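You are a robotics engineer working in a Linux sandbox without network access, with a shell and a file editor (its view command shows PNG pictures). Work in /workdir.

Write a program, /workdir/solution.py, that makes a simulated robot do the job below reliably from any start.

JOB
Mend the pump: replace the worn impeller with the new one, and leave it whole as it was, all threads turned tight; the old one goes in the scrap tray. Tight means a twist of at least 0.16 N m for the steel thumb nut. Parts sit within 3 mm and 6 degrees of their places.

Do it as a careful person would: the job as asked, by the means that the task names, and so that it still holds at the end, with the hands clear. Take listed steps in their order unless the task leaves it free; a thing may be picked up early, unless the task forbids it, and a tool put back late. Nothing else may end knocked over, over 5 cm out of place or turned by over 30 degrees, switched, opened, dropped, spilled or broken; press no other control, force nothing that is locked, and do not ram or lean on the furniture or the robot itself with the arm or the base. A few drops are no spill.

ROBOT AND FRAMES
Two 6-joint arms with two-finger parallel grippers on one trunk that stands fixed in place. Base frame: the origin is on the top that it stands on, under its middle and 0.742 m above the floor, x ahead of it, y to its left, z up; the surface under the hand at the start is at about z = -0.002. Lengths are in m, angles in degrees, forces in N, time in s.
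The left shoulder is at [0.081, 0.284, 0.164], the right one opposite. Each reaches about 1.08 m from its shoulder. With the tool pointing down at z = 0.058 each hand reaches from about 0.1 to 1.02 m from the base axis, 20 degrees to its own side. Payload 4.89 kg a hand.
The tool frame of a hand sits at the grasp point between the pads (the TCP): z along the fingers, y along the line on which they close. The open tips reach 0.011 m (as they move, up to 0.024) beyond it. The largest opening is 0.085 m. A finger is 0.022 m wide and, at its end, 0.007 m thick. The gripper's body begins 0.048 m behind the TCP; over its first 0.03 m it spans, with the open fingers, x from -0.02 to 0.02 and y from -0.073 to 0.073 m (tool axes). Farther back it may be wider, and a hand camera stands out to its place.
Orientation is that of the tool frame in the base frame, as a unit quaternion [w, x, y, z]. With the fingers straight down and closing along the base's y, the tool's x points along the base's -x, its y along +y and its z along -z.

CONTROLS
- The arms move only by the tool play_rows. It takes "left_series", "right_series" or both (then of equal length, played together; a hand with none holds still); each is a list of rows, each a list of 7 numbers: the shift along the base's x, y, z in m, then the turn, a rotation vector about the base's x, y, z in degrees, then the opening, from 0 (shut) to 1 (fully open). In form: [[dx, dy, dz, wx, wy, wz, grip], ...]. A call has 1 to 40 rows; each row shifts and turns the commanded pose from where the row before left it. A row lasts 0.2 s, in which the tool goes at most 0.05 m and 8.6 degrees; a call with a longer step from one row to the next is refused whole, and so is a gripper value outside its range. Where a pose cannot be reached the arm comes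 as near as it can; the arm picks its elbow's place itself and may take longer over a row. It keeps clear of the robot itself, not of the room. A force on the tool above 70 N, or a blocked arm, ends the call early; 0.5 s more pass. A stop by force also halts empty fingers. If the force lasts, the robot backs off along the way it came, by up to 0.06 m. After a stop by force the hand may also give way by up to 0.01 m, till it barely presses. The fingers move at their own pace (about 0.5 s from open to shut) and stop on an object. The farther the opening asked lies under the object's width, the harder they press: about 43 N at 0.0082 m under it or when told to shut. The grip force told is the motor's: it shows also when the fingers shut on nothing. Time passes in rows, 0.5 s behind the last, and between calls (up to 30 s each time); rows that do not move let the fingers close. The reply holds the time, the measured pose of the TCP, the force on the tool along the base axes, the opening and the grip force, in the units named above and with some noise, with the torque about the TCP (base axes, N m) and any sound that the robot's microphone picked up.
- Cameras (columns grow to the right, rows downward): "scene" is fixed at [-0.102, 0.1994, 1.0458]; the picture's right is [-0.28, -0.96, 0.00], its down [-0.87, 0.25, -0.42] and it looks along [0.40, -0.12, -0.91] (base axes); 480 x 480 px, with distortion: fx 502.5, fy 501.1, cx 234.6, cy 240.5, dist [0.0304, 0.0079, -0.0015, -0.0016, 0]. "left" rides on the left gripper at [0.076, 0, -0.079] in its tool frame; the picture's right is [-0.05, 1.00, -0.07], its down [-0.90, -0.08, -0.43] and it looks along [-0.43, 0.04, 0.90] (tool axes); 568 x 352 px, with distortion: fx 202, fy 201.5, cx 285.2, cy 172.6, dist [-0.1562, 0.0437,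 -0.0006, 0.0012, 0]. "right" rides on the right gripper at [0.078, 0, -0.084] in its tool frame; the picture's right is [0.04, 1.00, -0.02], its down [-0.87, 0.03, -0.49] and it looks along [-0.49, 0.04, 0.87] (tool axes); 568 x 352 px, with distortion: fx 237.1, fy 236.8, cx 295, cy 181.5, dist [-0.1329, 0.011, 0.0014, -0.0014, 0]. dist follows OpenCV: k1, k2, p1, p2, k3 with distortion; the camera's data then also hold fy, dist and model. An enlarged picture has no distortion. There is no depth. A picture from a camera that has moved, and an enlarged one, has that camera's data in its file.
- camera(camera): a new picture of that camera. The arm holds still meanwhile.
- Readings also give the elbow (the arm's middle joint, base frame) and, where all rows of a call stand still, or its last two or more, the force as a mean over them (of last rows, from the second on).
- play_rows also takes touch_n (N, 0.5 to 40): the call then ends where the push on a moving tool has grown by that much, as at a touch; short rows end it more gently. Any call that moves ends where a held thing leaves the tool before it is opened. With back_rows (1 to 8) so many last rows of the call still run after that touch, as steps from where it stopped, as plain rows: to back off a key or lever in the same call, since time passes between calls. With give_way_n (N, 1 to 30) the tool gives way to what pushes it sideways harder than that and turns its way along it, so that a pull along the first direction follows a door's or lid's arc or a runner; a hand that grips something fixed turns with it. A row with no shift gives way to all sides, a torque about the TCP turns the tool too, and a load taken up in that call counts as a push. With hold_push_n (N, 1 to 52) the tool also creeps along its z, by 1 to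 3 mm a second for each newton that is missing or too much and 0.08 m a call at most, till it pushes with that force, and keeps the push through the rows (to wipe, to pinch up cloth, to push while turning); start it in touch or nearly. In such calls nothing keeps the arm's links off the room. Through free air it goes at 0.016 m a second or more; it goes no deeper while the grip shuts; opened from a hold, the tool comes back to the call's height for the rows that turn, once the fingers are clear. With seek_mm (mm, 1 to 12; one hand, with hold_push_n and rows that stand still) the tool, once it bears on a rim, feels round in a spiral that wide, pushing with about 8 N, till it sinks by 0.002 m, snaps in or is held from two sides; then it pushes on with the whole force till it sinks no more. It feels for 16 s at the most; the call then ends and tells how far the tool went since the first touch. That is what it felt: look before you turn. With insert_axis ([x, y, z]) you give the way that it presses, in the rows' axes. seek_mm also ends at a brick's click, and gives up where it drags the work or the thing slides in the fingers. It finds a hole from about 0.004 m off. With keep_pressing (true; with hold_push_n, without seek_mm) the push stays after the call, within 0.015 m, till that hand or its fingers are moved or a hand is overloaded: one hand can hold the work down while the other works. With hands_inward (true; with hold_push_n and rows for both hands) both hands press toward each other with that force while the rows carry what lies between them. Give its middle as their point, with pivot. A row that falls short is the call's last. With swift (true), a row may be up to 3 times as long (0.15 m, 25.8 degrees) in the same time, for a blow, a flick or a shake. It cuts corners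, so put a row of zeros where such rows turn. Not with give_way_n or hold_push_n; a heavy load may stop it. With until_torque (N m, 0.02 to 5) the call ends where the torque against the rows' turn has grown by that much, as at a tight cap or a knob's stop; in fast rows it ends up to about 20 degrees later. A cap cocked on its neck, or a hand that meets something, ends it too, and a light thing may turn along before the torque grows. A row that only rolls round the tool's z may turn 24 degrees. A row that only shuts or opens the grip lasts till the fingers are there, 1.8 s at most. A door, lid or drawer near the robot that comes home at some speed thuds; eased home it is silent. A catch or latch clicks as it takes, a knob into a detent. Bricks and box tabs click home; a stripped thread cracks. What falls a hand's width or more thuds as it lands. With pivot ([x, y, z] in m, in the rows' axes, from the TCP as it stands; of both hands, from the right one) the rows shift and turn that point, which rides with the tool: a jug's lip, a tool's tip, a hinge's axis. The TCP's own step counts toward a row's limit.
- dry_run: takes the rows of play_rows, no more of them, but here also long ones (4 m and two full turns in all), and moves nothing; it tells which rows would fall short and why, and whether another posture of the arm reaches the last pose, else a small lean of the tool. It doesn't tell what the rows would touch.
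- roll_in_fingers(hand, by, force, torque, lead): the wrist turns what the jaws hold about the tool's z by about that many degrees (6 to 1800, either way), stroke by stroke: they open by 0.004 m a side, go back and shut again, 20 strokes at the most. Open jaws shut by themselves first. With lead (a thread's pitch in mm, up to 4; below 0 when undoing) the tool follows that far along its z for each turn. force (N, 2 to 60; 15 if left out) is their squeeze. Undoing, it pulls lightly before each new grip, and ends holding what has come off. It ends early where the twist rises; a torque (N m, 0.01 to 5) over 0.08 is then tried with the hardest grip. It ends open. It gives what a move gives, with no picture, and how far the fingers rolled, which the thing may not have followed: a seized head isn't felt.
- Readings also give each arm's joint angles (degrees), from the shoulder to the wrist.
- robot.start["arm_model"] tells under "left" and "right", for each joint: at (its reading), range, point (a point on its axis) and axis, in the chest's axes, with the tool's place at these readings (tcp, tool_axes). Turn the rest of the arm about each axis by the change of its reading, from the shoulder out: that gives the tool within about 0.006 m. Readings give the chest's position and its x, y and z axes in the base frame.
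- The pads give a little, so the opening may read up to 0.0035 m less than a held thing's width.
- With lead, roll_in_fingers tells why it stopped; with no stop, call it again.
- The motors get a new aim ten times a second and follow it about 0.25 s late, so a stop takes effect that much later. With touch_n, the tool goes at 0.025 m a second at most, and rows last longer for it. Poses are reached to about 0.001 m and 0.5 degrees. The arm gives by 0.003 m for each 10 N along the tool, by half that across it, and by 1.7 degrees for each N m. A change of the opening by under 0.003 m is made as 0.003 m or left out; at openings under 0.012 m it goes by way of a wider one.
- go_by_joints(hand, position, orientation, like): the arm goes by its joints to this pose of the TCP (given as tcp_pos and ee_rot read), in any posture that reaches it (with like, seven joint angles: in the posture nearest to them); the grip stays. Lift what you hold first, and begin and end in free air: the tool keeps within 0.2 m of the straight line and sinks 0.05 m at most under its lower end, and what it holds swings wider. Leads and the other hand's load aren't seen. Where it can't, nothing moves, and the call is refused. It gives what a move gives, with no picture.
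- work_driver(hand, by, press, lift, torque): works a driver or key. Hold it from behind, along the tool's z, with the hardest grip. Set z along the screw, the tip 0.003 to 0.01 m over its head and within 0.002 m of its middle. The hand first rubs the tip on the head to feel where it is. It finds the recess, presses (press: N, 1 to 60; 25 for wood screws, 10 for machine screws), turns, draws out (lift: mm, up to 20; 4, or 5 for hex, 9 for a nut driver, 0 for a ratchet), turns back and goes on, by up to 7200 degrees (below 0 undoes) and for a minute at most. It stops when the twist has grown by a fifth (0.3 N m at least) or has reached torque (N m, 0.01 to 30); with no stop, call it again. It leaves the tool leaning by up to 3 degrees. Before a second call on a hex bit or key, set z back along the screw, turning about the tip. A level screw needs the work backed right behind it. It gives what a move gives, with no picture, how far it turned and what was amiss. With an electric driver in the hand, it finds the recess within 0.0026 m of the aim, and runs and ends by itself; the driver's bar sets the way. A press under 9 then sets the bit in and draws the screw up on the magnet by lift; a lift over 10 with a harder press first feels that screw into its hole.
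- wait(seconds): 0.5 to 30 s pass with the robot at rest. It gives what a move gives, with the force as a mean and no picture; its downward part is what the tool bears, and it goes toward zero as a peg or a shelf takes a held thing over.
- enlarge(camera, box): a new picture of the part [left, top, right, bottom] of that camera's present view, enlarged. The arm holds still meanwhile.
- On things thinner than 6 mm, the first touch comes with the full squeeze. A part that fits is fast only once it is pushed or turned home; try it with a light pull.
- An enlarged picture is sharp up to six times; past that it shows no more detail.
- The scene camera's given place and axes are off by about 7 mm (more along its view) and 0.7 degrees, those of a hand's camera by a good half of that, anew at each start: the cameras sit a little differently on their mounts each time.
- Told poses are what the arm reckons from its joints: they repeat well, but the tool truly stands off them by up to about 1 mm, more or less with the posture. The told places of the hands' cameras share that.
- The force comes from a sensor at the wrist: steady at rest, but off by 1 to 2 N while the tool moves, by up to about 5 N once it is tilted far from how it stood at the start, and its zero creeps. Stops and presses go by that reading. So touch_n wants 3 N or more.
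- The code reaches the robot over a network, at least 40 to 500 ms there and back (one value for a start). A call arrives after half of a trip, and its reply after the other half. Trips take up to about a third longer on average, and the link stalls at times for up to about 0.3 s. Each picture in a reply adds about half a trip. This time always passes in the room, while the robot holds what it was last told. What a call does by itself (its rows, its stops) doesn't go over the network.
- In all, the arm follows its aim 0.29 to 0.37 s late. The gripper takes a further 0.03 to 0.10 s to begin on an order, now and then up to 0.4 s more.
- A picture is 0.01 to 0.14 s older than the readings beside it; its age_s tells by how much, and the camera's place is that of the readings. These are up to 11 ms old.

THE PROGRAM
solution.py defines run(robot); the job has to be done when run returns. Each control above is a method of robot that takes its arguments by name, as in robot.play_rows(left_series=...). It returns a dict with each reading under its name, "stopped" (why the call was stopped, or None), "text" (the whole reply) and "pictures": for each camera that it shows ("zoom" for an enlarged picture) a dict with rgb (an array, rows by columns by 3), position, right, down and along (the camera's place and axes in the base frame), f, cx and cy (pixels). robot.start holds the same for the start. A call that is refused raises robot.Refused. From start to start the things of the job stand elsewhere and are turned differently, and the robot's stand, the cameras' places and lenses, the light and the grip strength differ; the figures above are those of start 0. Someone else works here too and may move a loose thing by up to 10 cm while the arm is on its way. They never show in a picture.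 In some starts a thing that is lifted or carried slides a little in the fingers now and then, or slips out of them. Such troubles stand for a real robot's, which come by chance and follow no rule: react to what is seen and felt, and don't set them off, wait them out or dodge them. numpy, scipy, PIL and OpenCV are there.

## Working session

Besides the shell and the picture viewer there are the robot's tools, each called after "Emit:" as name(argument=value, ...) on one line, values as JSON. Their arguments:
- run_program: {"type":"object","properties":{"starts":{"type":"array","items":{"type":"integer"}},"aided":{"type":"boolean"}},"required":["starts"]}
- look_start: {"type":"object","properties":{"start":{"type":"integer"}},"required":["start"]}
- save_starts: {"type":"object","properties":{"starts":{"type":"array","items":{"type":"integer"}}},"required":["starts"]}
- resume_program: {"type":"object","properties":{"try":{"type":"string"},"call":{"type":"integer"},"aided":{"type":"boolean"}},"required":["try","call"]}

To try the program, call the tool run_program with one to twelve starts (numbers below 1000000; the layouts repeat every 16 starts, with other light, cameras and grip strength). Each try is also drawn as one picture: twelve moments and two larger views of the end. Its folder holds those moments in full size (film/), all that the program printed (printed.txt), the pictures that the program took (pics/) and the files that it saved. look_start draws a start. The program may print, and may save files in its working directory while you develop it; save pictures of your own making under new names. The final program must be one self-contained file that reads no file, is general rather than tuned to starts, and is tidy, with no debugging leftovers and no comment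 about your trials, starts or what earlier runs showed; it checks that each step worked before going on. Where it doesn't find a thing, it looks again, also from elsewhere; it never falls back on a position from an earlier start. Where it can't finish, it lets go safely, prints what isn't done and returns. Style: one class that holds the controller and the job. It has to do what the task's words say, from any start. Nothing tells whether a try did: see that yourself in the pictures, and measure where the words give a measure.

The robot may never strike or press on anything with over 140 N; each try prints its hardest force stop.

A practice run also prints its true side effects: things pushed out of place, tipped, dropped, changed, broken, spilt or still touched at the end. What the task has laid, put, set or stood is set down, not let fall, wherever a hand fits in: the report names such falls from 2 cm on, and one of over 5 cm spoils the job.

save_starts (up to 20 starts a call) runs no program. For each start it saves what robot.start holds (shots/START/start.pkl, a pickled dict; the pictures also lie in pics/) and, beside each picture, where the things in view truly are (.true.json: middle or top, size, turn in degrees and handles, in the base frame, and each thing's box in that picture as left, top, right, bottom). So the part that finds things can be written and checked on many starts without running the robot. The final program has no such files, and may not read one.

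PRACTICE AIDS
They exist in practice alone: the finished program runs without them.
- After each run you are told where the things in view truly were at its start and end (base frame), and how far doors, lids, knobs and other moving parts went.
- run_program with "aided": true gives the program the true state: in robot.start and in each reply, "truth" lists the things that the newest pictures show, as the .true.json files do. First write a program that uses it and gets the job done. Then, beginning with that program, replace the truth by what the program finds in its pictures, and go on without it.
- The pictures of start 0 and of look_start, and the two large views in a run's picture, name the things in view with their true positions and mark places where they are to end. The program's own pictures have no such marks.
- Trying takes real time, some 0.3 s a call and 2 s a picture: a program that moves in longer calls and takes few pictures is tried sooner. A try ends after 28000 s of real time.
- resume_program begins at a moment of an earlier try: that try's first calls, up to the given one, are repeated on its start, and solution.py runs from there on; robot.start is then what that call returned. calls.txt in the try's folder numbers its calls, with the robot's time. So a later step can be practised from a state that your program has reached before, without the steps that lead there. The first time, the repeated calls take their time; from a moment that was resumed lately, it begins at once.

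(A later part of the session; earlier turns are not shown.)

```bash
cd /workdir; sed -n 520,1020p my/sol.py
```

```text
    def misfit(x):
        ways = np.einsum("nij,nj->ni", axes, Rotation.from_rotvec(x[3:6]).apply(local))
        offsets = x[6:].reshape(-1, 3)[index] - eyes - axes @ x[:3]
        misses = (ways * offsets[:, 2:] / ways[:, 2:] - offsets)[:, :2]
        return np.r_[misses.ravel() / 1e-4, x[:3] / 0.005, x[3:6] / 0.01, (x[6:] - places.ravel()) / 0.03]

    result = optimize.least_squares(misfit, np.r_[np.zeros(6), places.ravel()], loss="soft_l1", x_scale=1e-3)
    return result.x[:6], result.x[6:].reshape(-1, 3), np.median(np.abs(result.fun[:2 * len(index)])) * 1e-4


class PumpRepair:
    """The controller and the job.

    A LookupError means that a thing is not where it was thought to be, so that the step can be
    tried anew; a RuntimeError ends the job.
    """

    def __init__(self, robot):
        self.robot = robot
        self.readings = dict(robot.start)
        self.hand = "left"
        self.aim = {hand: self.pose(hand) for hand in SIDE}
        self.jaws = {hand: WIDEST for hand in SIDE}
        self.base = {hand: np.array(robot.start["arm_model"][hand]["point"][0]) for hand in SIDE}
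        self.lens = {hand: in_frame(robot.start["pictures"][hand], self.aim[hand][:3], axes_of(self.aim[hand]))
                     for hand in SIDE}
        self.mount_error = {hand: np.zeros(6) for hand in SIDE}
        self.bench_end = {hand: abs(self.base[hand][1]) + 0.07 for hand in SIDE}
        self.idle_force = np.zeros(3)
        self.views = []
        self.terrain = np.full(CELLS.shape[:2], 0.3, np.float32)
        self.bare = self.once_bare = np.zeros(CELLS.shape[:2], bool)
        self.bench, self.scale = 0.0, 1.0
        self.axis, self.studs, self.pump_yaw, self.tray = None, None, 0.0, None
        self.measured = {}
        self.parts = []
        self.held = None
        self.snapped = False

    # ------------------------------------------------------------ moving

    def call(self, control, **arguments):
        reply = getattr(self.robot, control)(**arguments)
        self.readings.update(reply)
        self.snapped |= "snap" in str(reply.get("heard"))
        return reply

    def pose(self, hand=None):
        hand = hand or self.hand
        axes = Rotation.from_quat(np.roll(self.readings[hand + "_ee_rot"], -1)).as_matrix()
        lean = Rotation.align_vectors([axes[:, 2]], [-UP])[0]
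        joints = self.readings[hand + "_joint angles"]
        wound = 180 + SIDE[hand] * (joints[6] - joints[0])
        yaw = wound + wrap(angle_of(lean.inv().apply(axes[:, 0])) - wound)
        return np.r_[self.readings[hand + "_tcp_pos"], yaw, lean.as_rotvec(degrees=True)[:2]]

    def opening(self):
        return self.readings[self.hand + "_opening"]

    def force(self):
        return np.array(self.readings[self.hand + "_force"]) - self.idle_force

    def outward(self, turn):
        """The yaw that has the camera turned by so much from the trunk toward the hand's own side."""
        return 180.0 - SIDE[self.hand] * turn

    def rows(self, path):
        grip = float(np.clip(self.jaws[self.hand] / WIDEST, 0, 1))
        return [[*(b - a)[:3].tolist(),
                 *Rotation.from_matrix(axes_of(b) @ axes_of(a).T).as_rotvec(degrees=True).tolist(), grip]
                for a, b in zip(path, path[1:])]

    def path(self, poses, step, turn):
        path = [self.aim[self.hand]]
        for pose in poses:
            change = pose - path[-1]
            count = max(1, np.linalg.norm(change[:3]) / step, (abs(change[3]) + np.linalg.norm(change[4:])) / turn)
            path += list(np.linspace(path[-1], pose, int(np.ceil(count)) + 1)[1:])
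        return path

    def play(self, *poses, step=0.045, still=0, **options):
        """Plays a path through the poses; gives the reason if it was stopped."""
        path = self.path(poses, step, 8.3)
        rows = self.rows(path + path[-1:] * still)
        for first in range(0, len(rows), 40):
            stopped = self.call("play_rows", **{self.hand + "_series": rows[first:first + 40]}, **options)["stopped"]
            if stopped:
                break
        self.aim[self.hand] = self.pose() if stopped else path[-1]
        if "hold_push_n" in options:
            self.aim[self.hand] = shifted(self.pose(), -self.force() * GIVE_PER_N)
        self.check_hold(stopped)
        return stopped

    def check_hold(self, stopped):
        part = self.held
        if part and ("left the tool" in (stopped or "") or self.opening() < part.pinch - 0.004):
            self.held, part.place = None, "lost"
            part.top = self.pose()[:3]
            raise LookupError(f"the {part.name} slipped out of the fingers")

    def move(self, *poses, step=0.045, still=0):
        """Goes through free air, and makes sure that it arrives."""
        for _ in range(4):
            stopped = self.play(*poses, step=step, still=still)
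            if stopped and "left the tool" not in stopped:
                raise RuntimeError(f"the arm was stopped on its way ({stopped})")
            error = self.pose() - poses[-1]
            if np.linalg.norm(error[:3]) < 0.0018 and np.linalg.norm(error[3:]) < 1.2:
                return
            self.aim[self.hand], poses = self.pose(), poses[-1:]
        raise LookupError("the arm cannot reach a pose that the job needs")

    def settle(self, pose, within=0.0007, step=0.01):
        """Goes to a pose and works the joints' slack out of its level position and its turn."""
        self.move(pose, step=step)
        for slack in np.linspace(1, 1.8, 12):
            error = pose - self.pose()
            if np.linalg.norm(error[:2]) < slack * within and np.abs(error[3:]).max() < slack * 0.4:
                break
            self.play(self.aim[self.hand] + error * [0.6, 0.6, 0, 0.6, 0.5, 0.5])
        self.play(still=3)
        self.idle_force = np.array(self.readings[self.hand + "_force"])

    def grip(self, opening):
        self.jaws[self.hand] = opening
        self.play(still=2)

    def lower(self, z, touch, step=0.001):
        """Sinks toward a height till the push has grown by touch; tells whether it did."""
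        if not self.play(at_height(self.aim[self.hand], z), step=step, touch_n=touch) and self.pose()[2] < z + 0.0025:
            return False
        self.aim[self.hand] = self.pose()
        return True

    def feed(self, z, push):
        """Pushes down step by step, giving way sideways, till a height or a force is reached."""
        for _ in range(30):
            force = self.force()
            if force[2] > push or self.pose()[2] < z:
                break
            sideways = 0.0001 * (force[:2] - np.clip(force[:2], -1.5, 1.5))
            self.play(shifted(self.aim[self.hand], [*sideways, -min(0.0002 * push, 0.003)]), still=2)
        self.relax()

    def relax(self):
        """Gives way to what pushes the tool."""
        for _ in range(4):
            self.play(still=3)
            if np.linalg.norm(self.force()) < 3:
                break
            self.play(shifted(self.aim[self.hand], self.force() * GIVE_PER_N), step=0.003)
        self.aim[self.hand] = self.pose()

    def reaches(self, *poses):
        """Whether the arm can follow the poses, and keep its elbow off a wall behind the bench's end."""
        path, side = self.path(poses, 0.15, 45), SIDE[self.hand]
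        path = path[:-1:len(path) // 38 + 1] + path[-1:]
        outmost = [side * arm_joints(pose, self.base[self.hand], side)[-1, 1] for pose in path]
        if max(outmost) > max(self.bench_end[self.hand] + ELBOW_OVERHANG, outmost[0] + 0.003):
            return False
        try:
            return "fall short" not in self.robot.dry_run(**{self.hand + "_series": self.rows(path)})["text"]
        except self.robot.Refused:
            return False

    def stand_back(self):
        """Takes the hand up and over to its own side."""
        rest = pose_at([0.44, SIDE[self.hand] * 0.46, 0.48], 180)
        self.play(at_height(self.aim[self.hand], rest[2]))
        self.aim[self.hand] = self.pose()
        self.travel(rest)

    def change_hand(self):
        """Goes on with the other hand, and with the pump's place as that hand has measured it."""
        self.stand_back()
        self.hand = OTHER[self.hand]
        if self.studs is not None:
            studs = self.measured[self.hand]
            self.bench += (studs - self.studs)[:, 2].mean()
            self.studs, self.axis = studs, studs.mean(0)

    def hand_over(self, reason):
        """Breaks the step off, so that the other hand can try it."""
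        if self.held:
            self.put_aside(shared=True)
        if OTHER[self.hand] in self.measured:
            self.change_hand()
        raise LookupError(reason)

    # ------------------------------------------------------------ what is in the way

    def height(self, nominal):
        return self.bench + nominal * self.scale

    def obstacles(self, margin, skip=None):
        """Heights of the bench and of everything on it, widened by a margin."""
        heights = np.maximum(self.terrain, np.float32(self.bench))

        def add(mask, z):
            heights[mask] = np.maximum(heights[mask], z)

        add(apart(CELLS, [0, 0]) < 0.055, 0.06)
        add((np.abs(CELLS[..., 1]) < 0.026) & (CELLS[..., 0] < 0.072), 0.113)
        if self.axis is not None:
            add(apart(CELLS, self.axis) < 0.065 * self.scale, self.height(FLANGE_TOP))
            for stud in self.studs:
                add(apart(CELLS, stud) < 0.005 * self.scale, self.height(STUD_TOP))
        if self.tray:
            outside = outside_tray(CELLS, *self.tray)
            add(outside < 0, self.bench + TRAY_FLOOR)
            add((outside < 0) & (outside > -0.005), self.bench + TRAY_RIM)
        for part in self.parts:
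            if part is not skip and part.place in ("pump", "bench"):
                add(apart(CELLS, part.top) < part.width / 2 + CELL / 2, part.top[2])
                if part.kind == "housing":
                    offsets = ((CELLS - part.top[:2]) @ [1, 1j])[..., None] / self.scale
                    arms = offsets * np.exp(-1j * np.radians(part.yaw + np.array([0, 120, 180, 240])))
                    deck = (np.abs(arms) < 0.034) | (np.abs(arms.imag) < 0.013) & (np.abs(arms.real - 0.034) < 0.034)
                    add(deck.any(-1), part.top[2] - EAR_DEPTH * self.scale)
        return cv2.dilate(heights, disc(margin / CELL))

    def clearance(self, heights, pose, opening):
        points = np.vstack([pose[:3] + hand_points(round(opening, 3)) @ axes_of(pose).T,
                            arm_points(arm_joints(pose, self.base[self.hand], SIDE[self.hand]))])
        return (points[:, 2] - read_map(heights, points)).min()

    def free_view(self, heights, pose, point):
        ray = np.linspace(point + UP * 0.004, pose[:3] + axes_of(pose) @ self.lens[self.hand]["position"], 60)
        return (read_map(heights, ray) < ray[:, 2]).all()

    def route(self, goal):
        """Poses that lead over everything on the way to the goal; a load is carried no higher than it has to be."""
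        start, heights = self.aim[self.hand], self.obstacles(0.015)
        path = self.path([at_height(goal, start[2])], 0.02 if self.held else 0.04, 8)
        needs = [pose[2] + 0.012 - self.clearance(heights, pose, max(self.opening(), self.jaws[self.hand]))
                 for pose in path]
        if self.held:
            load = self.held.radius * bearing(np.arange(0, 360, 20.0)) * np.linspace(0, 1, 5)[:, None, None]
            floors = [max(read_map(heights, pose[:3] + load).max() + 0.018, self.bench + 0.04) for pose in path]
            needs = np.maximum(needs, np.array(floors) + self.held.height + self.held.offset[2])
        needs = np.r_[start[2], ndimage.maximum_filter1d(needs, 3), goal[2]]
        levels = np.minimum(np.maximum.accumulate(needs), np.maximum.accumulate(needs[::-1])[::-1])
        return [at_height(pose, z if self.held else needs.max()) for pose, z in zip(path, levels[1:])] + [goal]

    def travel(self, goal, still=0):
        self.move(*self.route(goal), step=0.03 if self.held else 0.045, still=still)

    def workable(self, poses, part, opening, margins):
        """The poses at which the hand fits and which it reaches, those with the widest margin first."""
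        tried = set()
        for margin in margins:
            heights = self.obstacles(margin, part)
            for index, pose in enumerate(poses):
                if index not in tried and len(tried) < 80 and self.clearance(heights, pose, opening) > 0.001:
                    tried.add(index)
                    if self.reaches(*self.route(pose)):
                        yield pose

    def first_in_reach(self, poses, part):
        pose = next((pose for pose in poses if self.reaches(*self.route(pose))), None)
        if pose is None:
            self.hand_over(f"the {part.name}'s place is out of reach")
        return pose

    # ------------------------------------------------------------ looking

    def snap(self, centre, half):
        """An enlarged picture of a level square, as the robot reckons that its camera stands."""
        pose, lens = self.pose(), self.lens[self.hand]
        rim = centre + bearing(np.arange(0, 360, 22.5)) * np.r_[np.broadcast_to(half, 2), 0]
        pixels = project(remounted(lens, self.mount_error[self.hand]), (rim - pose[:3]) @ axes_of(pose))
        size = np.array(lens["rgb"].shape[1::-1])
        low = np.clip(pixels.min(0), 0, size - 56)
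        high = np.clip(pixels.max(0), 56, size)
        grow = np.maximum(56 - (high - low), 0) / 2
        box = np.r_[np.maximum(low - grow, 0), np.minimum(high + grow, size)]
        return self.robot.enlarge(camera=self.hand, box=[int(edge) for edge in box])["pictures"]["zoom"]

    def look(self, centre, half):
        return remounted(self.snap(centre, half), self.mount_error[self.hand])

    def eye_pose(self, eye, yaw, nod):
        pose = pose_at(eye, yaw, nod)
        return shifted(pose, -axes_of(pose) @ self.lens[self.hand]["position"])

    def survey(self, nudge=0.0):
        """Looks over the whole bench, and maps where it is bare."""
        pictures = []
        for (x, y), (target_x, target_y) in SURVEY:
            nod = 13 + np.degrees(np.arctan2(target_y - y, 0.48))
            pose = self.eye_pose([x + nudge, SIDE[self.hand] * y, 0.48], self.outward(90), nod)
            self.move(at_height(self.aim[self.hand], max(pose[2], self.aim[self.hand][2])), pose, still=2)
            pictures.append(self.snap(np.array([target_x, SIDE[self.hand] * target_y, 0]), (0.32, 0.15)))
        self.views = [(self.hand, *view) for view in zip(pictures, bench_masks(pictures))]
        self.map_bench()

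    def pictures(self):
        return [remounted(picture, self.mount_error[hand]) for hand, picture, _ in self.views]

    def empty_at(self, z):
        """Cells through which, at that height, the bare bench was seen."""
        cells = cells_at(z)
        return np.any([sample(view[2], picture, cells) > 0.5 for view, picture in zip(self.views, self.pictures())], 0)

    def map_bench(self):
        """Finds the tray, and takes what else is large for a board that leans away from the robot."""
        score, *tray = find_tray(self.pictures(), self.bench + TRAY_RIM - 0.005)
        self.tray = tray if score > 0.35 else None
        self.bare = self.empty_at(self.bench)
        if self.axis is not None:
            self.once_bare = self.once_bare | self.bare
        rows = (CELLS[:, 0, 0] > 0.2) & (CELLS[:, 0, 0] < 0.45)
        for hand, side in SIDE.items():
            ends = np.where(self.bare[rows], side * CELLS[rows, :, 1], 0).max(1)
            slope = np.clip(np.polyfit(CELLS[rows, 0, 0], ends, 1)[0], -0.1, 0.1)
            self.bench_end[hand] = max(self.bench_end[hand], np.median(ends - slope * CELLS[rows, 0, 0]))
        unknown = ~self.bare & (CELLS[..., 0] > 0.17)
        if self.axis is not None:
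            unknown &= apart(CELLS, self.axis) > 0.09
        if self.tray:
            unknown &= outside_tray(CELLS, *self.tray) > 0.008
        large = cv2.morphologyEx(np.uint8(unknown), cv2.MORPH_OPEN, np.ones((1, 51), np.uint8))
        large = (cv2.dilate(large, disc(0.04 / CELL)) > 0) & unknown
        rise = ndimage.maximum_filter1d(np.cumsum(large, 0), 41, axis=1) * CELL * 1.7
        self.terrain = np.float32(np.where(large, np.minimum(rise, 0.3), -1))

    def vantages(self, point, yaw, skip=None):
        """Moves the camera to one place after another from which it has a free view of a point."""
        heights, eyes = self.obstacles(0.006, skip), []
        z = max(point[2] + 0.17, self.height(0.26))
        for offset, nod in ((0.078, 0), (0.0, 15), (0.14, 0)):
            for turn in (90, -90, 0, 45, -45, 135, -135):
                eye = at_height(point + offset * bearing(yaw + turn), z)
                pose = self.eye_pose(eye, yaw + turn, nod)
                if (abs(pose[3] - self.outward(110)) <= 125 and all(apart(eye, other) > 0.07 for other in eyes)
                        and self.free_view(heights, pose, point)
                        and self.clearance(heights, pose, self.opening()) > 0.005 and self.reaches(*self.route(pose))):
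                    eyes.append(eye)
                    self.travel(pose, still=2)
                    yield

    def face_of(self, part, guess, reach):
        """Takes a picture of a part that stands upright; gives its top face, or None."""
        picture = self.look(guess, part.radius + reach)
        face = find_face(picture, guess, part.rings, self.scale, reach)
        face.picture = picture
        good = face.score > (0.4 if face.fit > 0.4 else 0.7) and abs(face.size - 1) < 0.06
        if good and part.kind == "impeller":
            good = find_vanes(picture, face.centre, self.scale)[0] > 0.35
        return face if good else None

    def sight(self, part, reach=0.012):
        """Measures from two sides where an upright part stands; tells whether it is there."""
        faces, misses, guess = [], 0, part.top
        for _ in self.vantages(part.top, self.outward(60), part):
            face = self.face_of(part, guess, 0.006 if faces else reach)
            if face:
                faces.append(face)
                guess = face.centre
            misses += not face
            if len(faces) == 2 or misses == 3:
                break
        if len(faces) < 2:
            return False
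        part.rays = [face.ray for face in faces]
        top = meeting_point(part.rays)
        if abs(top[2] - part.top[2]) > 0.006:
            return False
        part.top = top
        finder = {"impeller": find_vanes, "housing": find_ears}.get(part.kind)
        if finder:
            part.yaw = max(finder(face.picture, top, self.scale) for face in faces)[1]
        return True

    def strays(self, part):
        """Spots of things on the bench that are not accounted for, the likeliest for the part first."""
        solid = ~self.empty_at(self.bench + 0.004)
        solid &= apart(CELLS, self.axis) > 0.066 * self.scale
        for base in self.base.values():
            solid |= apart(CELLS, base) < 0.14
        if self.tray:
            solid &= outside_tray(CELLS, *self.tray) > 0.004
        for other in self.parts:
            if other is not part and other.place == "bench":
                solid &= apart(CELLS, other.top) > other.radius + 0.004
        radius = 0.035 if part.kind == "housing" else part.radius
        distance = apart(level_grid(np.zeros(3), radius + 0.02, CELL), [0, 0])
        inner, outer = distance < radius, (distance > radius + 0.005) & (distance < radius + 0.015)
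        blob = inner / inner.sum() - outer / outer.sum()
        score = correlate(solid, blob) + 2 * np.maximum(correlate(solid & self.once_bare & ~self.bare, blob), 0)
        for _ in range(4):
            at = np.unravel_index(score.argmax(), score.shape)
            if score[at] < 0.4:
                return
            score[apart(CELLS, CELLS[at]) < radius + 0.01] = -1
            yield np.r_[CELLS[at], self.bench]

    def hiding_places(self, part):
        """Spots at which a missing part may lie, each with how far round it and how high over it to look."""
        if part.place == "lost":
            if apart(part.top, self.axis) > 0.07 * self.scale:
                yield at_height(part.top, self.bench), 0.022, 0.008
            self.survey()
        for spot in self.strays(part):
            yield spot, 0.016, 0.008
        if part.place == "lost":
            flange = at_height(self.axis, self.height(FLANGE_TOP))
            spots = [flange, *(flange + 0.045 * self.scale * bearing(self.pump_yaw + np.arange(30, 360, 60)))]
            for spot in sorted(spots, key=lambda spot: apart(spot, part.top)):
                yield spot, 0.024, 0.046
            if self.tray:
                for corner in bearing(self.tray[1] + np.arange(45, 360, 90)):
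                    yield at_height(self.tray[0] + 0.037 * corner, self.bench + TRAY_FLOOR), 0.028, 0.008
        self.survey(0.04)
        for spot in self.strays(part):
            yield spot, 0.016, 0.008

    def examine(self, part, spot, reach, rise):
        """Looks from three sides for a part that lies anyhow near a spot; gives its score, middle and axis."""
        span = part.body[:, 0].max()
        low, high = sorted([span, part.height / 2])
        places = np.vstack([level_grid(spot + UP * z, reach, span / 7).reshape(-1, 3)
                            for z in np.arange(0.8 * low, high + rise, span / 7)])
        for other in self.parts:
            if other is not part and other.place in ("pump", "bench", "tray"):
                middle = other.top - UP * other.height / 2
                places = places[np.linalg.norm(places - middle, axis=1) > min(other.radius, other.height) / 2 + low]
        centre = spot + UP * (low + rise / 2)
        pictures = [self.look(centre, 1.5 * reach + 1.6 * span)
                    for _ in islice(self.vantages(spot + UP * 2 * low, self.outward(60), part), 3)]
        return find_lying(pictures, part, places) if len(pictures) > 1 and len(places) else (0.0, spot, UP)

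    def search(self, part):
        """The middle and the axis of a missing part."""
        best = (0.48, None, None)
        for hiding_place in self.hiding_places(part):
            best = max(best, self.examine(part, *hiding_place), key=lambda found: found[0])
            if best[1] is not None and (best[0] > 0.65 or read_map(self.once_bare, best[1])):
                break
        if best[1] is None:
            part.place = "lost"
            self.hand_over(f"the {part.name} cannot be found")
        return best[1:]

    def on_seat(self, part):
        """Whether a part stands upright on its seat or is stuck over it; measures how high."""
        home = self.home(part)
        for rise in (0.002, 0.011, 0.02):
            part.top = home + UP * rise
            if self.sight(part) and apart(part.top, home) < 0.004:
                part.place = "pump"
                return True
        return False

    def find(self, part):
        """Finds a loose part, and stands it on the bench if it has fallen over or onto something."""
        if part.place == "bench":
            if self.sight(part):
                return
            part.place = "lost"
        if part.place == "lost" and apart(part.top, self.home(part)) < 0.02 and self.on_seat(part):
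            return
        for _ in range(6):
            middle, axis = self.search(part)
            part.top = middle + axis * part.height / 2
            in_tray = self.tray and outside_tray(middle, *self.tray) < -0.008 and middle[2] < self.bench + TRAY_RIM
            if in_tray and part.worn:
                part.place = "tray"
                return
            if axis[2] > 0.96 and part.top[2] < self.bench + part.height + 0.005 and not in_tray and self.sight(part):
                part.place = "bench"
                return
            part.place = "lost"
            self.stand_up(part, middle, axis)
        raise LookupError(f"the {part.name} does not stay upright")

    # ------------------------------------------------------------ measuring the pump

    def find_pump(self):
        """Rough places of the tops of the pump's three nuts, and a picture of it from above."""
        distance = apart(level_grid(np.zeros(3), 0.11, CELL), [0, 0])
        inner, outer = distance < 0.06, (distance > 0.085) & (distance < 0.105)
        for nudge in (0.0, 0.04):
            self.survey(nudge)
            score = correlate(~self.empty_at(0.065), inner / inner.sum() - outer / outer.sum())
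            score[CELLS[..., 0] < 0.09] = -1
            if self.tray:
                score[outside_tray(CELLS, *self.tray) < 0.02] = -1
            for _ in range(3):
                peak = CELLS[np.unravel_index(score.argmax(), score.shape)]
                near = apart(CELLS, peak) < 0.06
                guess = np.r_[CELLS[near & (score > score.max() - 0.03)].mean(0), STUD_TOP]
                score[near] = -1
                pose = self.eye_pose(at_height(guess + 0.03 * bearing(self.outward(90)), 0.46), self.outward(90), 15)
                if self.reaches(pose):
                    self.move(pose, still=2)
                    picture = self.snap(guess, 0.09)
                    quality, nuts = find_nuts(picture, guess)
                    if quality > 0.35:
                        return nuts, picture
```

```bash
cd /workdir; sed -n 1020,1540p my/sol.py
```

```text
                        return nuts, picture
        raise RuntimeError("the pump cannot be found")

    def calibrate(self, nuts):
        """Views the nuts from all round, which tells both their places and how the camera is mounted."""
        sightings, miss = [], np.inf
        self.jaws[self.hand] = 0.06
        # the TCP's shift ahead and toward its own side, its height, the camera's turn and the nod
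        for ahead, aside, z, turn, nod in ((0, -0.04, 0.33, 90, 15), (0, 0, 0.31, 200, 0), (0, 0.05, 0.2, 195, 0),
                                           (0.05, 0, 0.2, 120, 0), (0, 0.04, 0.2, 90, -10),
                                           (0.03, -0.02, 0.21, 70, 25), (0.03, 0.04, 0.2, 30, 0)):
            middle = nuts.mean(0)
            pose = pose_at([middle[0] + ahead, middle[1] + SIDE[self.hand] * aside, z], self.outward(turn), nod)
            if not self.reaches(pose):
                continue
            self.move(pose, still=3)
            scale = apart(nuts, middle).mean() / STUD_CIRCLE
            reach = 0.016 if len(sightings) < 9 else 0.006
            for index, nut in enumerate(nuts):
                raw = self.snap(nut, 0.012 + reach)
                picture = remounted(raw, self.mount_error[self.hand])
                face = find_face(picture, nut, SHAPES["nut"]["rings"], scale, reach, 0.08)
                if face.score > 0.4 and face.fit > 0.45:
                    sightings.append((index, raw, (face.centre - picture["position"]) @ camera_axes(picture)))
            if sightings:
                self.mount_error[self.hand], nuts, miss = fit_mount(sightings, nuts)
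        if len(sightings) >= 12 and miss < 0.0003:
            self.measured[self.hand] = nuts

    def measure_pump(self):
        """Measures the pump with both hands, as each reckons places a little differently; gives its housing."""
        nuts, overhead = self.find_pump()
        finder = self.hand
        for _ in SIDE:
            self.change_hand()
            self.calibrate(nuts)
        if not self.measured:
            raise LookupError("the pump cannot be measured well enough")
        if self.hand not in self.measured:
            self.change_hand()
        self.studs = self.measured[self.hand]
        self.axis = self.studs.mean(0)
        self.scale = apart(self.studs, self.axis).mean() / STUD_CIRCLE
        self.bench = self.studs[:, 2].min() - STUD_TOP * self.scale
        self.map_bench()
        housing = self.add_part("housing", "housing")
        if self.sight(housing):
            self.bench = housing.top[2] - housing.seat
        ears = np.array([angle_of(stud - self.axis) for stud in self.studs])
        self.pump_yaw = housing.yaw = ear_opposite_outlet(remounted(overhead, self.mount_error[finder]), housing.top,
                                                          self.scale, ears[0] + wrap(ears - ears[0], 120).mean())
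        return housing

    def add_part(self, name, kind, place="pump", stud=None, worn=False):
        shape = SHAPES[kind]
        sizes = {key: np.array(shape[key]) * self.scale for key in shape if key not in ("flats", "rings")}
        part = SimpleNamespace(name=name, kind=kind, place=place, stud=stud, worn=worn, flats=shape["flats"],
                               rings=shape["rings"], yaw=self.pump_yaw, span=sizes["body"][:, 0].max(), **sizes)
        part.top = self.home(part)
        self.parts.append(part)
        return part

    def home(self, part):
        """Where the middle of a part's top is when it is fitted."""
        return at_height(self.axis if part.stud is None else self.studs[part.stud], self.bench + part.seat)

    # ------------------------------------------------------------ taking and setting down

    def yaws(self, first, period, near=None):
        """The yaws of a series that the wrist can take, the nearest to a given or else a handy one first."""
        near = self.outward(70) if near is None else near
        yaws = near + wrap(first - near, period) + period * np.arange(-14, 15)
        return sorted(yaws[np.abs(yaws - self.outward(85)) <= 140], key=lambda yaw: abs(yaw - near))

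    def grip_pose(self, part, top, yaw, nod=0.0):
        pose = pose_at(top + UP * (0.011 * abs(np.sin(np.radians(nod))) - part.depth), yaw, nod)
        return shifted(pose, -tip_reach(part.width) * axes_of(pose)[:, 2])

    def descend(self, pose, part, short):
        """Comes down to just short of a pose, feeling for anything in the way."""
        above = at_height(pose, max(pose[2] + part.depth + 0.01, self.bench + 0.07))
        self.travel(above)
        if self.lower(pose[2] + short, 5, step=0.004):
            self.move(above)
            self.survey()
            raise LookupError(f"something is in the way of the {part.name}")

    def reach_round(self, part, pose):
        """Brings the open fingers down on both sides of a part."""
        self.jaws[self.hand] = part.width + 2 * FINGER_GAP
        self.descend(pose, part, 0.001)
        self.settle(pose)

    def close_on(self, part, least):
        self.grip(0)
        if not least - 0.002 < self.opening() < part.width + 0.003:
            self.grip(part.width + 2 * FINGER_GAP)
            raise LookupError(f"the fingers did not close on the {part.name}")

    def now_holding(self, part):
        """Notes how a part that has just been gripped sits in the fingers."""
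        pose, face = self.pose(), self.face_of(part, part.top, 0.005) if part.kind != "cap" else None
        self.held, part.place, part.pinch = part, "hand", self.opening()
        part.size = face.size if face else None
        part.offset = axes_of(pose).T @ ((face.centre if face else part.top) - pose[:3]) * [1, bool(face), 1]
        part.twist = part.yaw - pose[3]
        part.nod = 5 * round(pose[4:] @ bearing(pose[3] - 90)[:2] / 5)

    def holding_pose(self, top, yaw):
        """The pose that brings the held part, upright, with its top to a place."""
        pose = pose_at(top, yaw, self.held.nod)
        return shifted(pose, -axes_of(pose) @ self.held.offset)

    def held_top(self):
        pose = self.pose()
        return pose[:3] + axes_of(pose) @ self.held.offset

    def still_square(self, part):
        """Allows for the held part's sliding down in the fingers; tells whether it did nothing worse."""
        if not part.size:
            return True
        self.play(still=1)
        pose, top = self.pose(), self.held_top()
        face = self.face_of(part, top, 0.008)
        if not face:
            return False
        eye = face.ray[0]
        farther = apart(top, eye) / apart(face.centre, eye)
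        slid = eye + farther * (face.centre - eye)
        part.offset = axes_of(pose).T @ (slid - pose[:3])
        return apart(slid, top) < 0.0007 and abs(face.size * farther - part.size) < 0.012

    def let_go(self, place):
        part = self.held
        part.top, part.yaw, part.place = self.held_top(), self.pose()[3] + part.twist, place
        self.held = None
        self.grip(part.width + 2 * FINGER_GAP)
        self.move(shifted(self.pose(), UP * (part.depth + 0.03)), step=0.012)

    def grips(self, part, near):
        """Poses at which this hand can take a standing part: upright, square and in view first, then any that fits."""
        heights = self.obstacles(0.006, part)
        for skew in (0, part.flats / 2):
            top = at_height(part.top, max(part.top[2], self.bench + part.height) + 0.001 * bool(skew))
            for nod in NODS:
                yaws = self.yaws(part.yaw + 90 + skew, part.flats, near)
                poses = sorted((self.grip_pose(part, top, yaw, nod) for yaw in yaws),
                               key=lambda pose: not self.free_view(heights, pose, top))
                yield from self.workable(poses, part, part.width + 2 * FINGER_GAP, (0.012, 0.006, 0.003))

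    def pick_up(self, part, near=None):
        """Takes a part that has just been found on the bench; tells whether it is held squarely."""
        pose = next(self.grips(part, near), None)
        if pose is None:
            self.hand_over(f"the {part.name} is out of reach")
        self.reach_round(part, pose)
        in_sight = self.free_view(self.obstacles(0.006, part), pose, part.top)
        if in_sight:
            face = self.face_of(part, part.top, 0.004)
            if not face or apart(face.centre, part.top) > 0.002:
                raise LookupError(f"the {part.name} has been moved")
            part.top = meeting_point(part.rays + [face.ray])
        self.close_on(part, 0.84 * part.width)
        self.now_holding(part)
        self.move(shifted(self.aim[self.hand], UP * 0.02), step=0.008)
        return in_sight and not part.nod and part.pinch > part.width - 0.003

    def turning_grips(self, part, middle, axis):
        """Poses for taking a fallen part, each with the nod that then sets it most upright; the best first."""
        tilt, heights, grips = np.degrees(np.arccos(axis[2])), self.obstacles(0, part), []
        waist = middle + axis * (part.height / 2 - 0.6 * part.depth)
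        for yaw in self.yaws(angle_of(axis), 18):
            skew = abs(bearing(yaw + 90) @ axis)
            if 0.35 < skew < 0.96 or skew > 0.35 and part.height > part.width:
                continue
            for nod in (*NODS, MOST_NOD - 10, MOST_NOD):
                end = np.clip(nod + np.copysign(tilt, bearing(yaw) @ axis), min(NODS), MOST_NOD) if skew <= 0.35 else nod
                pose = pose_at(waist, yaw, nod)
                pose = shifted(pose, axes_of(pose) @ [0.01 * np.sin(np.radians(nod)) * abs(axis[2]), 0,
                                                      0.4 * part.depth - tip_reach(part.width)])
                lift = max(0.0025 - self.clearance(heights, pose, part.width), 0)
                if lift < 0.002 + 0.005 * abs(axis[2]):
                    cost = max(tilt - abs(end - nod), 10) + 0.1 * abs(nod) + 0.05 * abs(end) + 30 * skew
                    grips.append((cost, shifted(pose, UP * lift), end))
        return [grip[1:] for grip in sorted(grips, key=lambda grip: grip[0])]

    def stand_up(self, part, middle, axis):
        """Takes a fallen part as it lies, and sets it down on the bare bench turned toward upright."""
        grips = self.turning_grips(part, middle, axis)
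        pose = next(self.workable([grip[0] for grip in grips], part, part.width + 2 * FINGER_GAP, (0.003, 0)), None)
        if pose is None:
            self.hand_over(f"the fallen {part.name} is out of reach")
        self.reach_round(part, pose)
        self.close_on(part, 0.8 * min(part.width, part.height))
        self.held, part.place, part.pinch, part.twist = part, "hand", self.opening(), 0.0
        part.offset = held_middle = axes_of(pose).T @ (middle - pose[:3])
        self.draw_up(part, "lost", touch_n=20)
        for part.nod in next(grip[1] for grip in grips if grip[0] is pose) * np.array([1, 0.8, 0.5, 0]):
            up = axes_of(pose_at(pose[:3], pose[3], part.nod))[2]
            upright = np.clip(up @ axes_of(pose).T @ axis, -1, 1)
            bottom = part.height / 2 * abs(upright) + part.body[:, 0].max() * np.sqrt(1 - upright ** 2)
            fingertips = ((held_middle - hand_points(round(part.pinch, 3))) @ up).max() + 0.002
            part.offset = held_middle + up * (part.height - max(bottom, fingertips))
            if self.parking(part) is not None:
                break
        self.put_aside(shared=True)
        part.place = "lost"

    def draw_up(self, part, place, **options):
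        """Lifts the held part slowly, and leaves it in its place if it sticks there."""
        if self.play(shifted(self.aim[self.hand], UP * 0.04), step=0.002, **options):
            self.relax()
            self.let_go(place)
            raise LookupError(f"the {part.name} does not come loose")

    def parking(self, part, shared=False):
        """A pose at which this hand can stand a part on the bare bench, or None."""
        free = self.bare & (self.obstacles(0, part) < self.bench + 0.001) & (apart(CELLS, self.axis) > 0.085 * self.scale)
        room = ndimage.distance_transform_edt(free) * CELL - part.radius
        handy = (room > 0.012) & (CELLS[..., 0] > 0.1) & (np.abs(CELLS[..., 1]) < 0.42)
        for hand in SIDE if shared else [self.hand]:
            handy &= apart(CELLS, self.base[hand]) > 0.25
            handy &= (SIDE[hand] * CELLS[..., 1] > -0.1) | (CELLS[..., 0] > 0.22)
        cost = np.where(handy, apart(CELLS, self.home(part)) + 8 * np.maximum(0.033 - room, 0), np.inf)[::5, ::5].ravel()
        spots = cells_at(self.bench + part.height + 0.003)[::5, ::5].reshape(-1, 3)
        spots = spots[np.argsort(cost)[:min(np.isfinite(cost).sum(), 150)]]
        yaws = sorted(self.yaws(self.outward(60), 30)[:8], key=lambda yaw: abs(yaw - self.aim[self.hand][3]))
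        poses = [self.holding_pose(spot, yaw) if self.held else self.grip_pose(part, spot, yaw)
                 for spot in spots for yaw in yaws]
        return next(self.workable(poses, part, part.width + 2 * FINGER_GAP, (0.018, 0.009)), None)

    def set_down(self, pose, place):
        """Lowers the held part till it stands, and lets go of it."""
        part = self.held
        self.descend(pose, part, 0.012)
        if not self.lower(pose[2] - 0.014, 4):
            raise RuntimeError(f"there is nothing under the {part.name} to stand it on")
        self.let_go(place)
        part.top = at_height(part.top, self.bench + part.height + (TRAY_FLOOR if place == "tray" else 0))

    def put_aside(self, shared=False):
        pose = self.parking(self.held, shared)
        if pose is None and shared:
            pose = self.parking(self.held)
        if pose is None:
            raise RuntimeError(f"there is no room to set the {self.held.name} down")
        self.set_down(pose, "bench")

    def tray_pose(self, part):
        """A pose at which this hand can stand a part in the tray, leaning it if it must."""
        if not self.tray:
            self.survey(0.04)
        if not self.tray:
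            self.hand_over("the scrap tray cannot be found")
        middle = at_height(self.tray[0], self.bench + TRAY_FLOOR + part.height)
        poses = []
        for lean in (0, 12, -12, 24):
            for share in (0, 0.5, -0.5, 1, -1):
                for yaw in self.yaws(self.tray[1], 90):
                    spare = TRAY_HALF[round((yaw - self.tray[1]) / 90) % 2] - part.radius - 0.009
                    top = middle + share * spare * bearing(yaw) + UP * 0.012 * abs(np.radians(lean))
                    poses.append(self.grip_pose(part, top, yaw, lean + (part.nod if self.held else 0)))
        pose = next(self.workable(poses, part, part.width + 2 * FINGER_GAP, (0.003, 0)), None)
        if pose is None:
            self.hand_over("the scrap tray is out of reach")
        return pose

    # ------------------------------------------------------------ taking the pump apart

    def sweep(self):
        """The yaws between which the wrist rolls a nut, with the camera turned away from the trunk."""
        return sorted([self.outward(48), self.outward(205)])

    def check_turning_room(self, nut):
        low, high = (self.grip_pose(nut, self.home(nut), yaw) for yaw in self.sweep())
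        if not self.reaches(*self.route(low), high):
            self.hand_over(f"the {nut.name}'s stud is out of reach")

    def roll(self, nut, way, force, torque):
        reply = self.call("roll_in_fingers", hand=self.hand, by=way * 1800, force=force, torque=torque,
                          lead=way * THREAD_PITCH_MM)
        self.aim[self.hand], self.jaws[self.hand] = self.pose(), self.opening()
        if self.opening() < 0.8 * nut.width:
            nut.place = "lost"
            self.grip(nut.width + 2 * FINGER_GAP)
            raise LookupError(f"the {nut.name} is not between the fingers")
        return reply["stopped"] or ""

    def unscrew(self, nut):
        self.check_turning_room(nut)
        pose = self.grip_pose(nut, at_height(self.home(nut), nut.top[2]), self.sweep()[0])
        self.reach_round(nut, pose)
        for _ in range(7):
            if "come off" in self.roll(nut, -1, 30, 0.8):
                self.jaws[self.hand] = 0
                nut.top = at_height(pose[:3], nut.top[2]) + self.pose()[:3] - pose[:3]
                self.now_holding(nut)
                self.play(shifted(self.aim[self.hand], UP * 0.02), step=0.003)
                return
            self.settle(at_height(pose, min(self.pose()[2], pose[2] + THREAD_LENGTH)))
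        raise LookupError(f"the {nut.name} does not come off")

    def pull_off(self, part):
        """Grips a part of the pump, with the fingers between the studs, and draws it straight up."""
        part.top = at_height(self.home(part), part.top[2])
        self.reach_round(part, self.first_in_reach(
            [self.grip_pose(part, part.top, yaw) for yaw in self.yaws(self.pump_yaw, 60)], part))
        self.close_on(part, 0.84 * part.width)
        self.now_holding(part)
        self.draw_up(part, "pump")

    def remove(self, part):
        """Takes a part off the pump and stands it on the bench."""
        if part.place == "lost":
            self.find(part)
        if part.place == "pump":
            if self.parking(part) is None:
                self.hand_over(f"there is no room to set the {part.name} down")
            (self.unscrew if part.kind == "nut" else self.pull_off)(part)
        if part.place == "hand":
            self.put_aside()

    def scrap(self, part):
        """Takes the worn impeller off the pump and stands it in the tray."""
        if part.place in ("lost", "bench"):
            self.find(part)
        if part.place == "tray":
            return
        if part.place == "pump":
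            self.tray_pose(part)
            self.pull_off(part)
        elif part.place == "bench":
            self.pick_up(part)
        self.set_down(self.tray_pose(part), "tray")
        picture = self.look(part.top, 0.06)
        around = part.top - UP * part.height + (part.radius + 0.004) * bearing(self.pose()[3] + np.arange(-60, 60.0))
        if np.median(sample(redness(picture), picture, around[None])) < 0.4:
            part.place = "lost"
            raise LookupError(f"the {part.name} is not in the tray")

    # ------------------------------------------------------------ building it up

    def fetch(self, part, near=None):
        """Takes a part squarely in the hand; tells whether it is held, and not on the pump already."""
        if part.place in ("lost", "bench"):
            self.find(part)
        if part.place == "bench" and not self.pick_up(part, near):
            self.put_aside(shared=True)
            raise LookupError(f"the {part.name} cannot be gripped squarely")
        return part.place == "hand"

    def slip_over(self, part, tip, yaws, push):
        """Guides the held part over its shaft or studs, which it meets with its top at tip, and pushes it down."""
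        home = self.home(part)
        yaw = self.first_in_reach([self.holding_pose(home, yaw) for yaw in yaws], part)[3]
        self.travel(self.holding_pose(at_height(home, tip + 0.014), yaw))
        if not self.still_square(part):
            self.put_aside()
            raise LookupError(f"the {part.name} has slid in the fingers")
        if part.kind == "housing":
            yaw -= self.ear_error(part)
        entry, seated = (self.holding_pose(top, yaw) for top in (at_height(home, tip), home))
        self.settle(shifted(entry, UP * 0.004), 0.0003, step=0.003)
        self.lower(seated[2] - 0.004, 5, step=0.0008)
        self.feed(seated[2] - 0.002, push)
        if self.pose()[2] > entry[2] - 0.003:
            self.play(still=10, hold_push_n=push, seek_mm=3)
            self.relax()
            self.feed(seated[2] - 0.002, push)
        if self.pose()[2] > entry[2] - 0.003:
            self.play(shifted(entry, UP * 0.012), step=0.002)
            self.put_aside()
            raise LookupError(f"the {part.name} does not go on")

    def press_home(self, part, opening):
        """Presses on a part's top with the fingertips, and feels how high it then sits."""
        home = self.home(part)
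        pose = self.first_in_reach([pose_at(home + UP * (tip_reach(opening) + 0.03), yaw)
                                    for yaw in self.yaws(self.pump_yaw, 60)], part)
        self.travel(pose)
        self.grip(opening)
        self.settle(pose)
        if self.lower(pose[2] - 0.036, 5, step=0.002):
            self.feed(pose[2] - 0.036, PRESS_N)
            self.move(at_height(pose, self.pose()[2] + 0.005), step=0.005)
            self.lower(pose[2] - 0.036, 5)
        part.top = at_height(home, self.pose()[2] - tip_reach(opening))
        self.move(pose, step=0.01)
        self.check_seat(part, part.top[2] > home[2] - 0.003)

    def check_seat(self, part, present):
        """Makes sure that a part was found on its seat; if it sits too high, it is taken off again."""
        if not present:
            part.place = "lost"
            raise LookupError(f"the {part.name} is not on the pump")
        if part.top[2] > self.home(part)[2] + SEAT_SLACK and not (part.kind == "cap" and self.snapped):
            self.remove(part)
            raise LookupError(f"the {part.name} does not go home")

    def fit_impeller(self, part):
        if self.fetch(part):
            self.slip_over(part, self.height(SHAFT_TOP) + part.height, self.yaws(self.pump_yaw, 60), 38)
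            self.let_go("pump")
        self.press_home(part, 0.0095)

    def fit_cap(self, part, impeller):
        if self.fetch(part):
            self.snapped = False
            self.slip_over(part, self.height(SHAFT_TOP) + part.height, self.yaws(self.pump_yaw, 60), 12)
            self.let_go("pump")
        self.press_home(part, 0.002)
        if not self.snapped and part.top[2] - part.seat > impeller.top[2] - impeller.seat + 0.0005:
            raise LookupError(f"the {part.name} does not snap on")

    def fit_housing(self, part):
        if self.fetch(part):
            self.slip_over(part, self.height(STUD_TOP + EAR_DEPTH + EAR_THICKNESS),
                           self.yaws(self.pump_yaw - part.twist, 360), 15)
            self.let_go("pump")
        self.check_seat(part, self.on_seat(part))

    def ear_error(self, part):
        """How much farther the held housing is turned than was thought, by its hole nearest the camera."""
        top, ear = self.held_top(), self.pose()[3] + wrap(part.twist, 120)
        guess = top + self.scale * (STUD_CIRCLE * bearing(ear) - UP * EAR_DEPTH)
        hole = find_face(self.look(guess, 0.012), guess, EAR_HOLE, self.scale, 0.005, 0.15)
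        return wrap(angle_of(hole.centre - top) - ear) if hole.score > 0.4 else 0.0

    def fit_nut(self, nut):
        self.check_turning_room(nut)
        if self.fetch(nut, self.sweep()[1]):
            self.slip_over(nut, self.height(STUD_TOP) + nut.height, self.sweep()[1:], 6)
            nut.top, nut.place, self.held = self.held_top(), "pump", None
        else:
            self.reach_round(nut, self.grip_pose(nut, at_height(self.home(nut), nut.top[2]), self.sweep()[1]))
        self.tighten(nut)
        self.check_seat(nut, self.on_seat(nut))

    def tighten(self, nut):
        pose = self.grip_pose(nut, self.home(nut), self.sweep()[1])
        for _ in range(6):
            if "torque asked" in self.roll(nut, 1, 20, TIGHT_NM):
                self.move(shifted(self.pose(), UP * 0.03), step=0.012)
                return
            self.settle(at_height(pose, max(self.pose()[2], pose[2])))
        raise LookupError(f"the {nut.name} does not tighten")

    # ------------------------------------------------------------ the job

    def attempt(self, step, *arguments):
        """Does a step, with the right hand if it can, and begins it anew after a mishap."""
        if self.hand != "right" and ("right" in self.measured or not self.measured):
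            self.change_hand()
        for tries_left in reversed(range(8)):
            try:
                return step(*arguments)
            except LookupError as trouble:
                if not tries_left:
                    raise RuntimeError(trouble) from trouble

    def steps(self):
        """The steps of the job in their order, each with what it achieves."""
        housing = self.attempt(self.measure_pump)
        nuts = [self.add_part(f"{name} thumb nut", "nut", stud=stud)
                for stud, name in enumerate(("first", "second", "third"))]
        cap = self.add_part("shaft cap", "cap")
        worn = self.add_part("worn impeller", "impeller", worn=True)
        new = self.add_part("new impeller", "impeller", "unseen")
        return [("finding", self.find, new),
                *(("taking off", self.remove, part) for part in (*nuts, housing, cap)),
                ("scrapping", self.scrap, worn), ("fitting", self.fit_impeller, new),
                ("fitting", self.fit_cap, cap, new), ("fitting", self.fit_housing, housing),
                *(("tightening", self.fit_nut, nut) for nut in nuts)]

    def withdraw(self):
        """Sets down what the hand still holds, and takes it clear of the work."""
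        with suppress(LookupError, RuntimeError, self.robot.Refused):
            if self.held:
                self.put_aside()
        if self.held:
            part, self.held = self.held, None
            self.lower(self.bench, 5, step=0.004)
            self.grip(part.width + 2 * FINGER_GAP)
        with suppress(LookupError, RuntimeError, self.robot.Refused):
            self.stand_back()

    def mend(self):
        steps = []
        try:
            steps = self.steps()
            while steps:
                self.attempt(*steps[0][1:])
                steps.pop(0)
            print("The pump is mended.")
        except (LookupError, RuntimeError, self.robot.Refused) as trouble:
            undone = ", ".join(f"{doing} the {part.name}" for doing, _, part, *_ in steps) or "the whole repair"
            print(f"Stopped, as {trouble}. Not done: {undone}.")
        self.withdraw()


def run(robot):
    PumpRepair(robot).mend()
```

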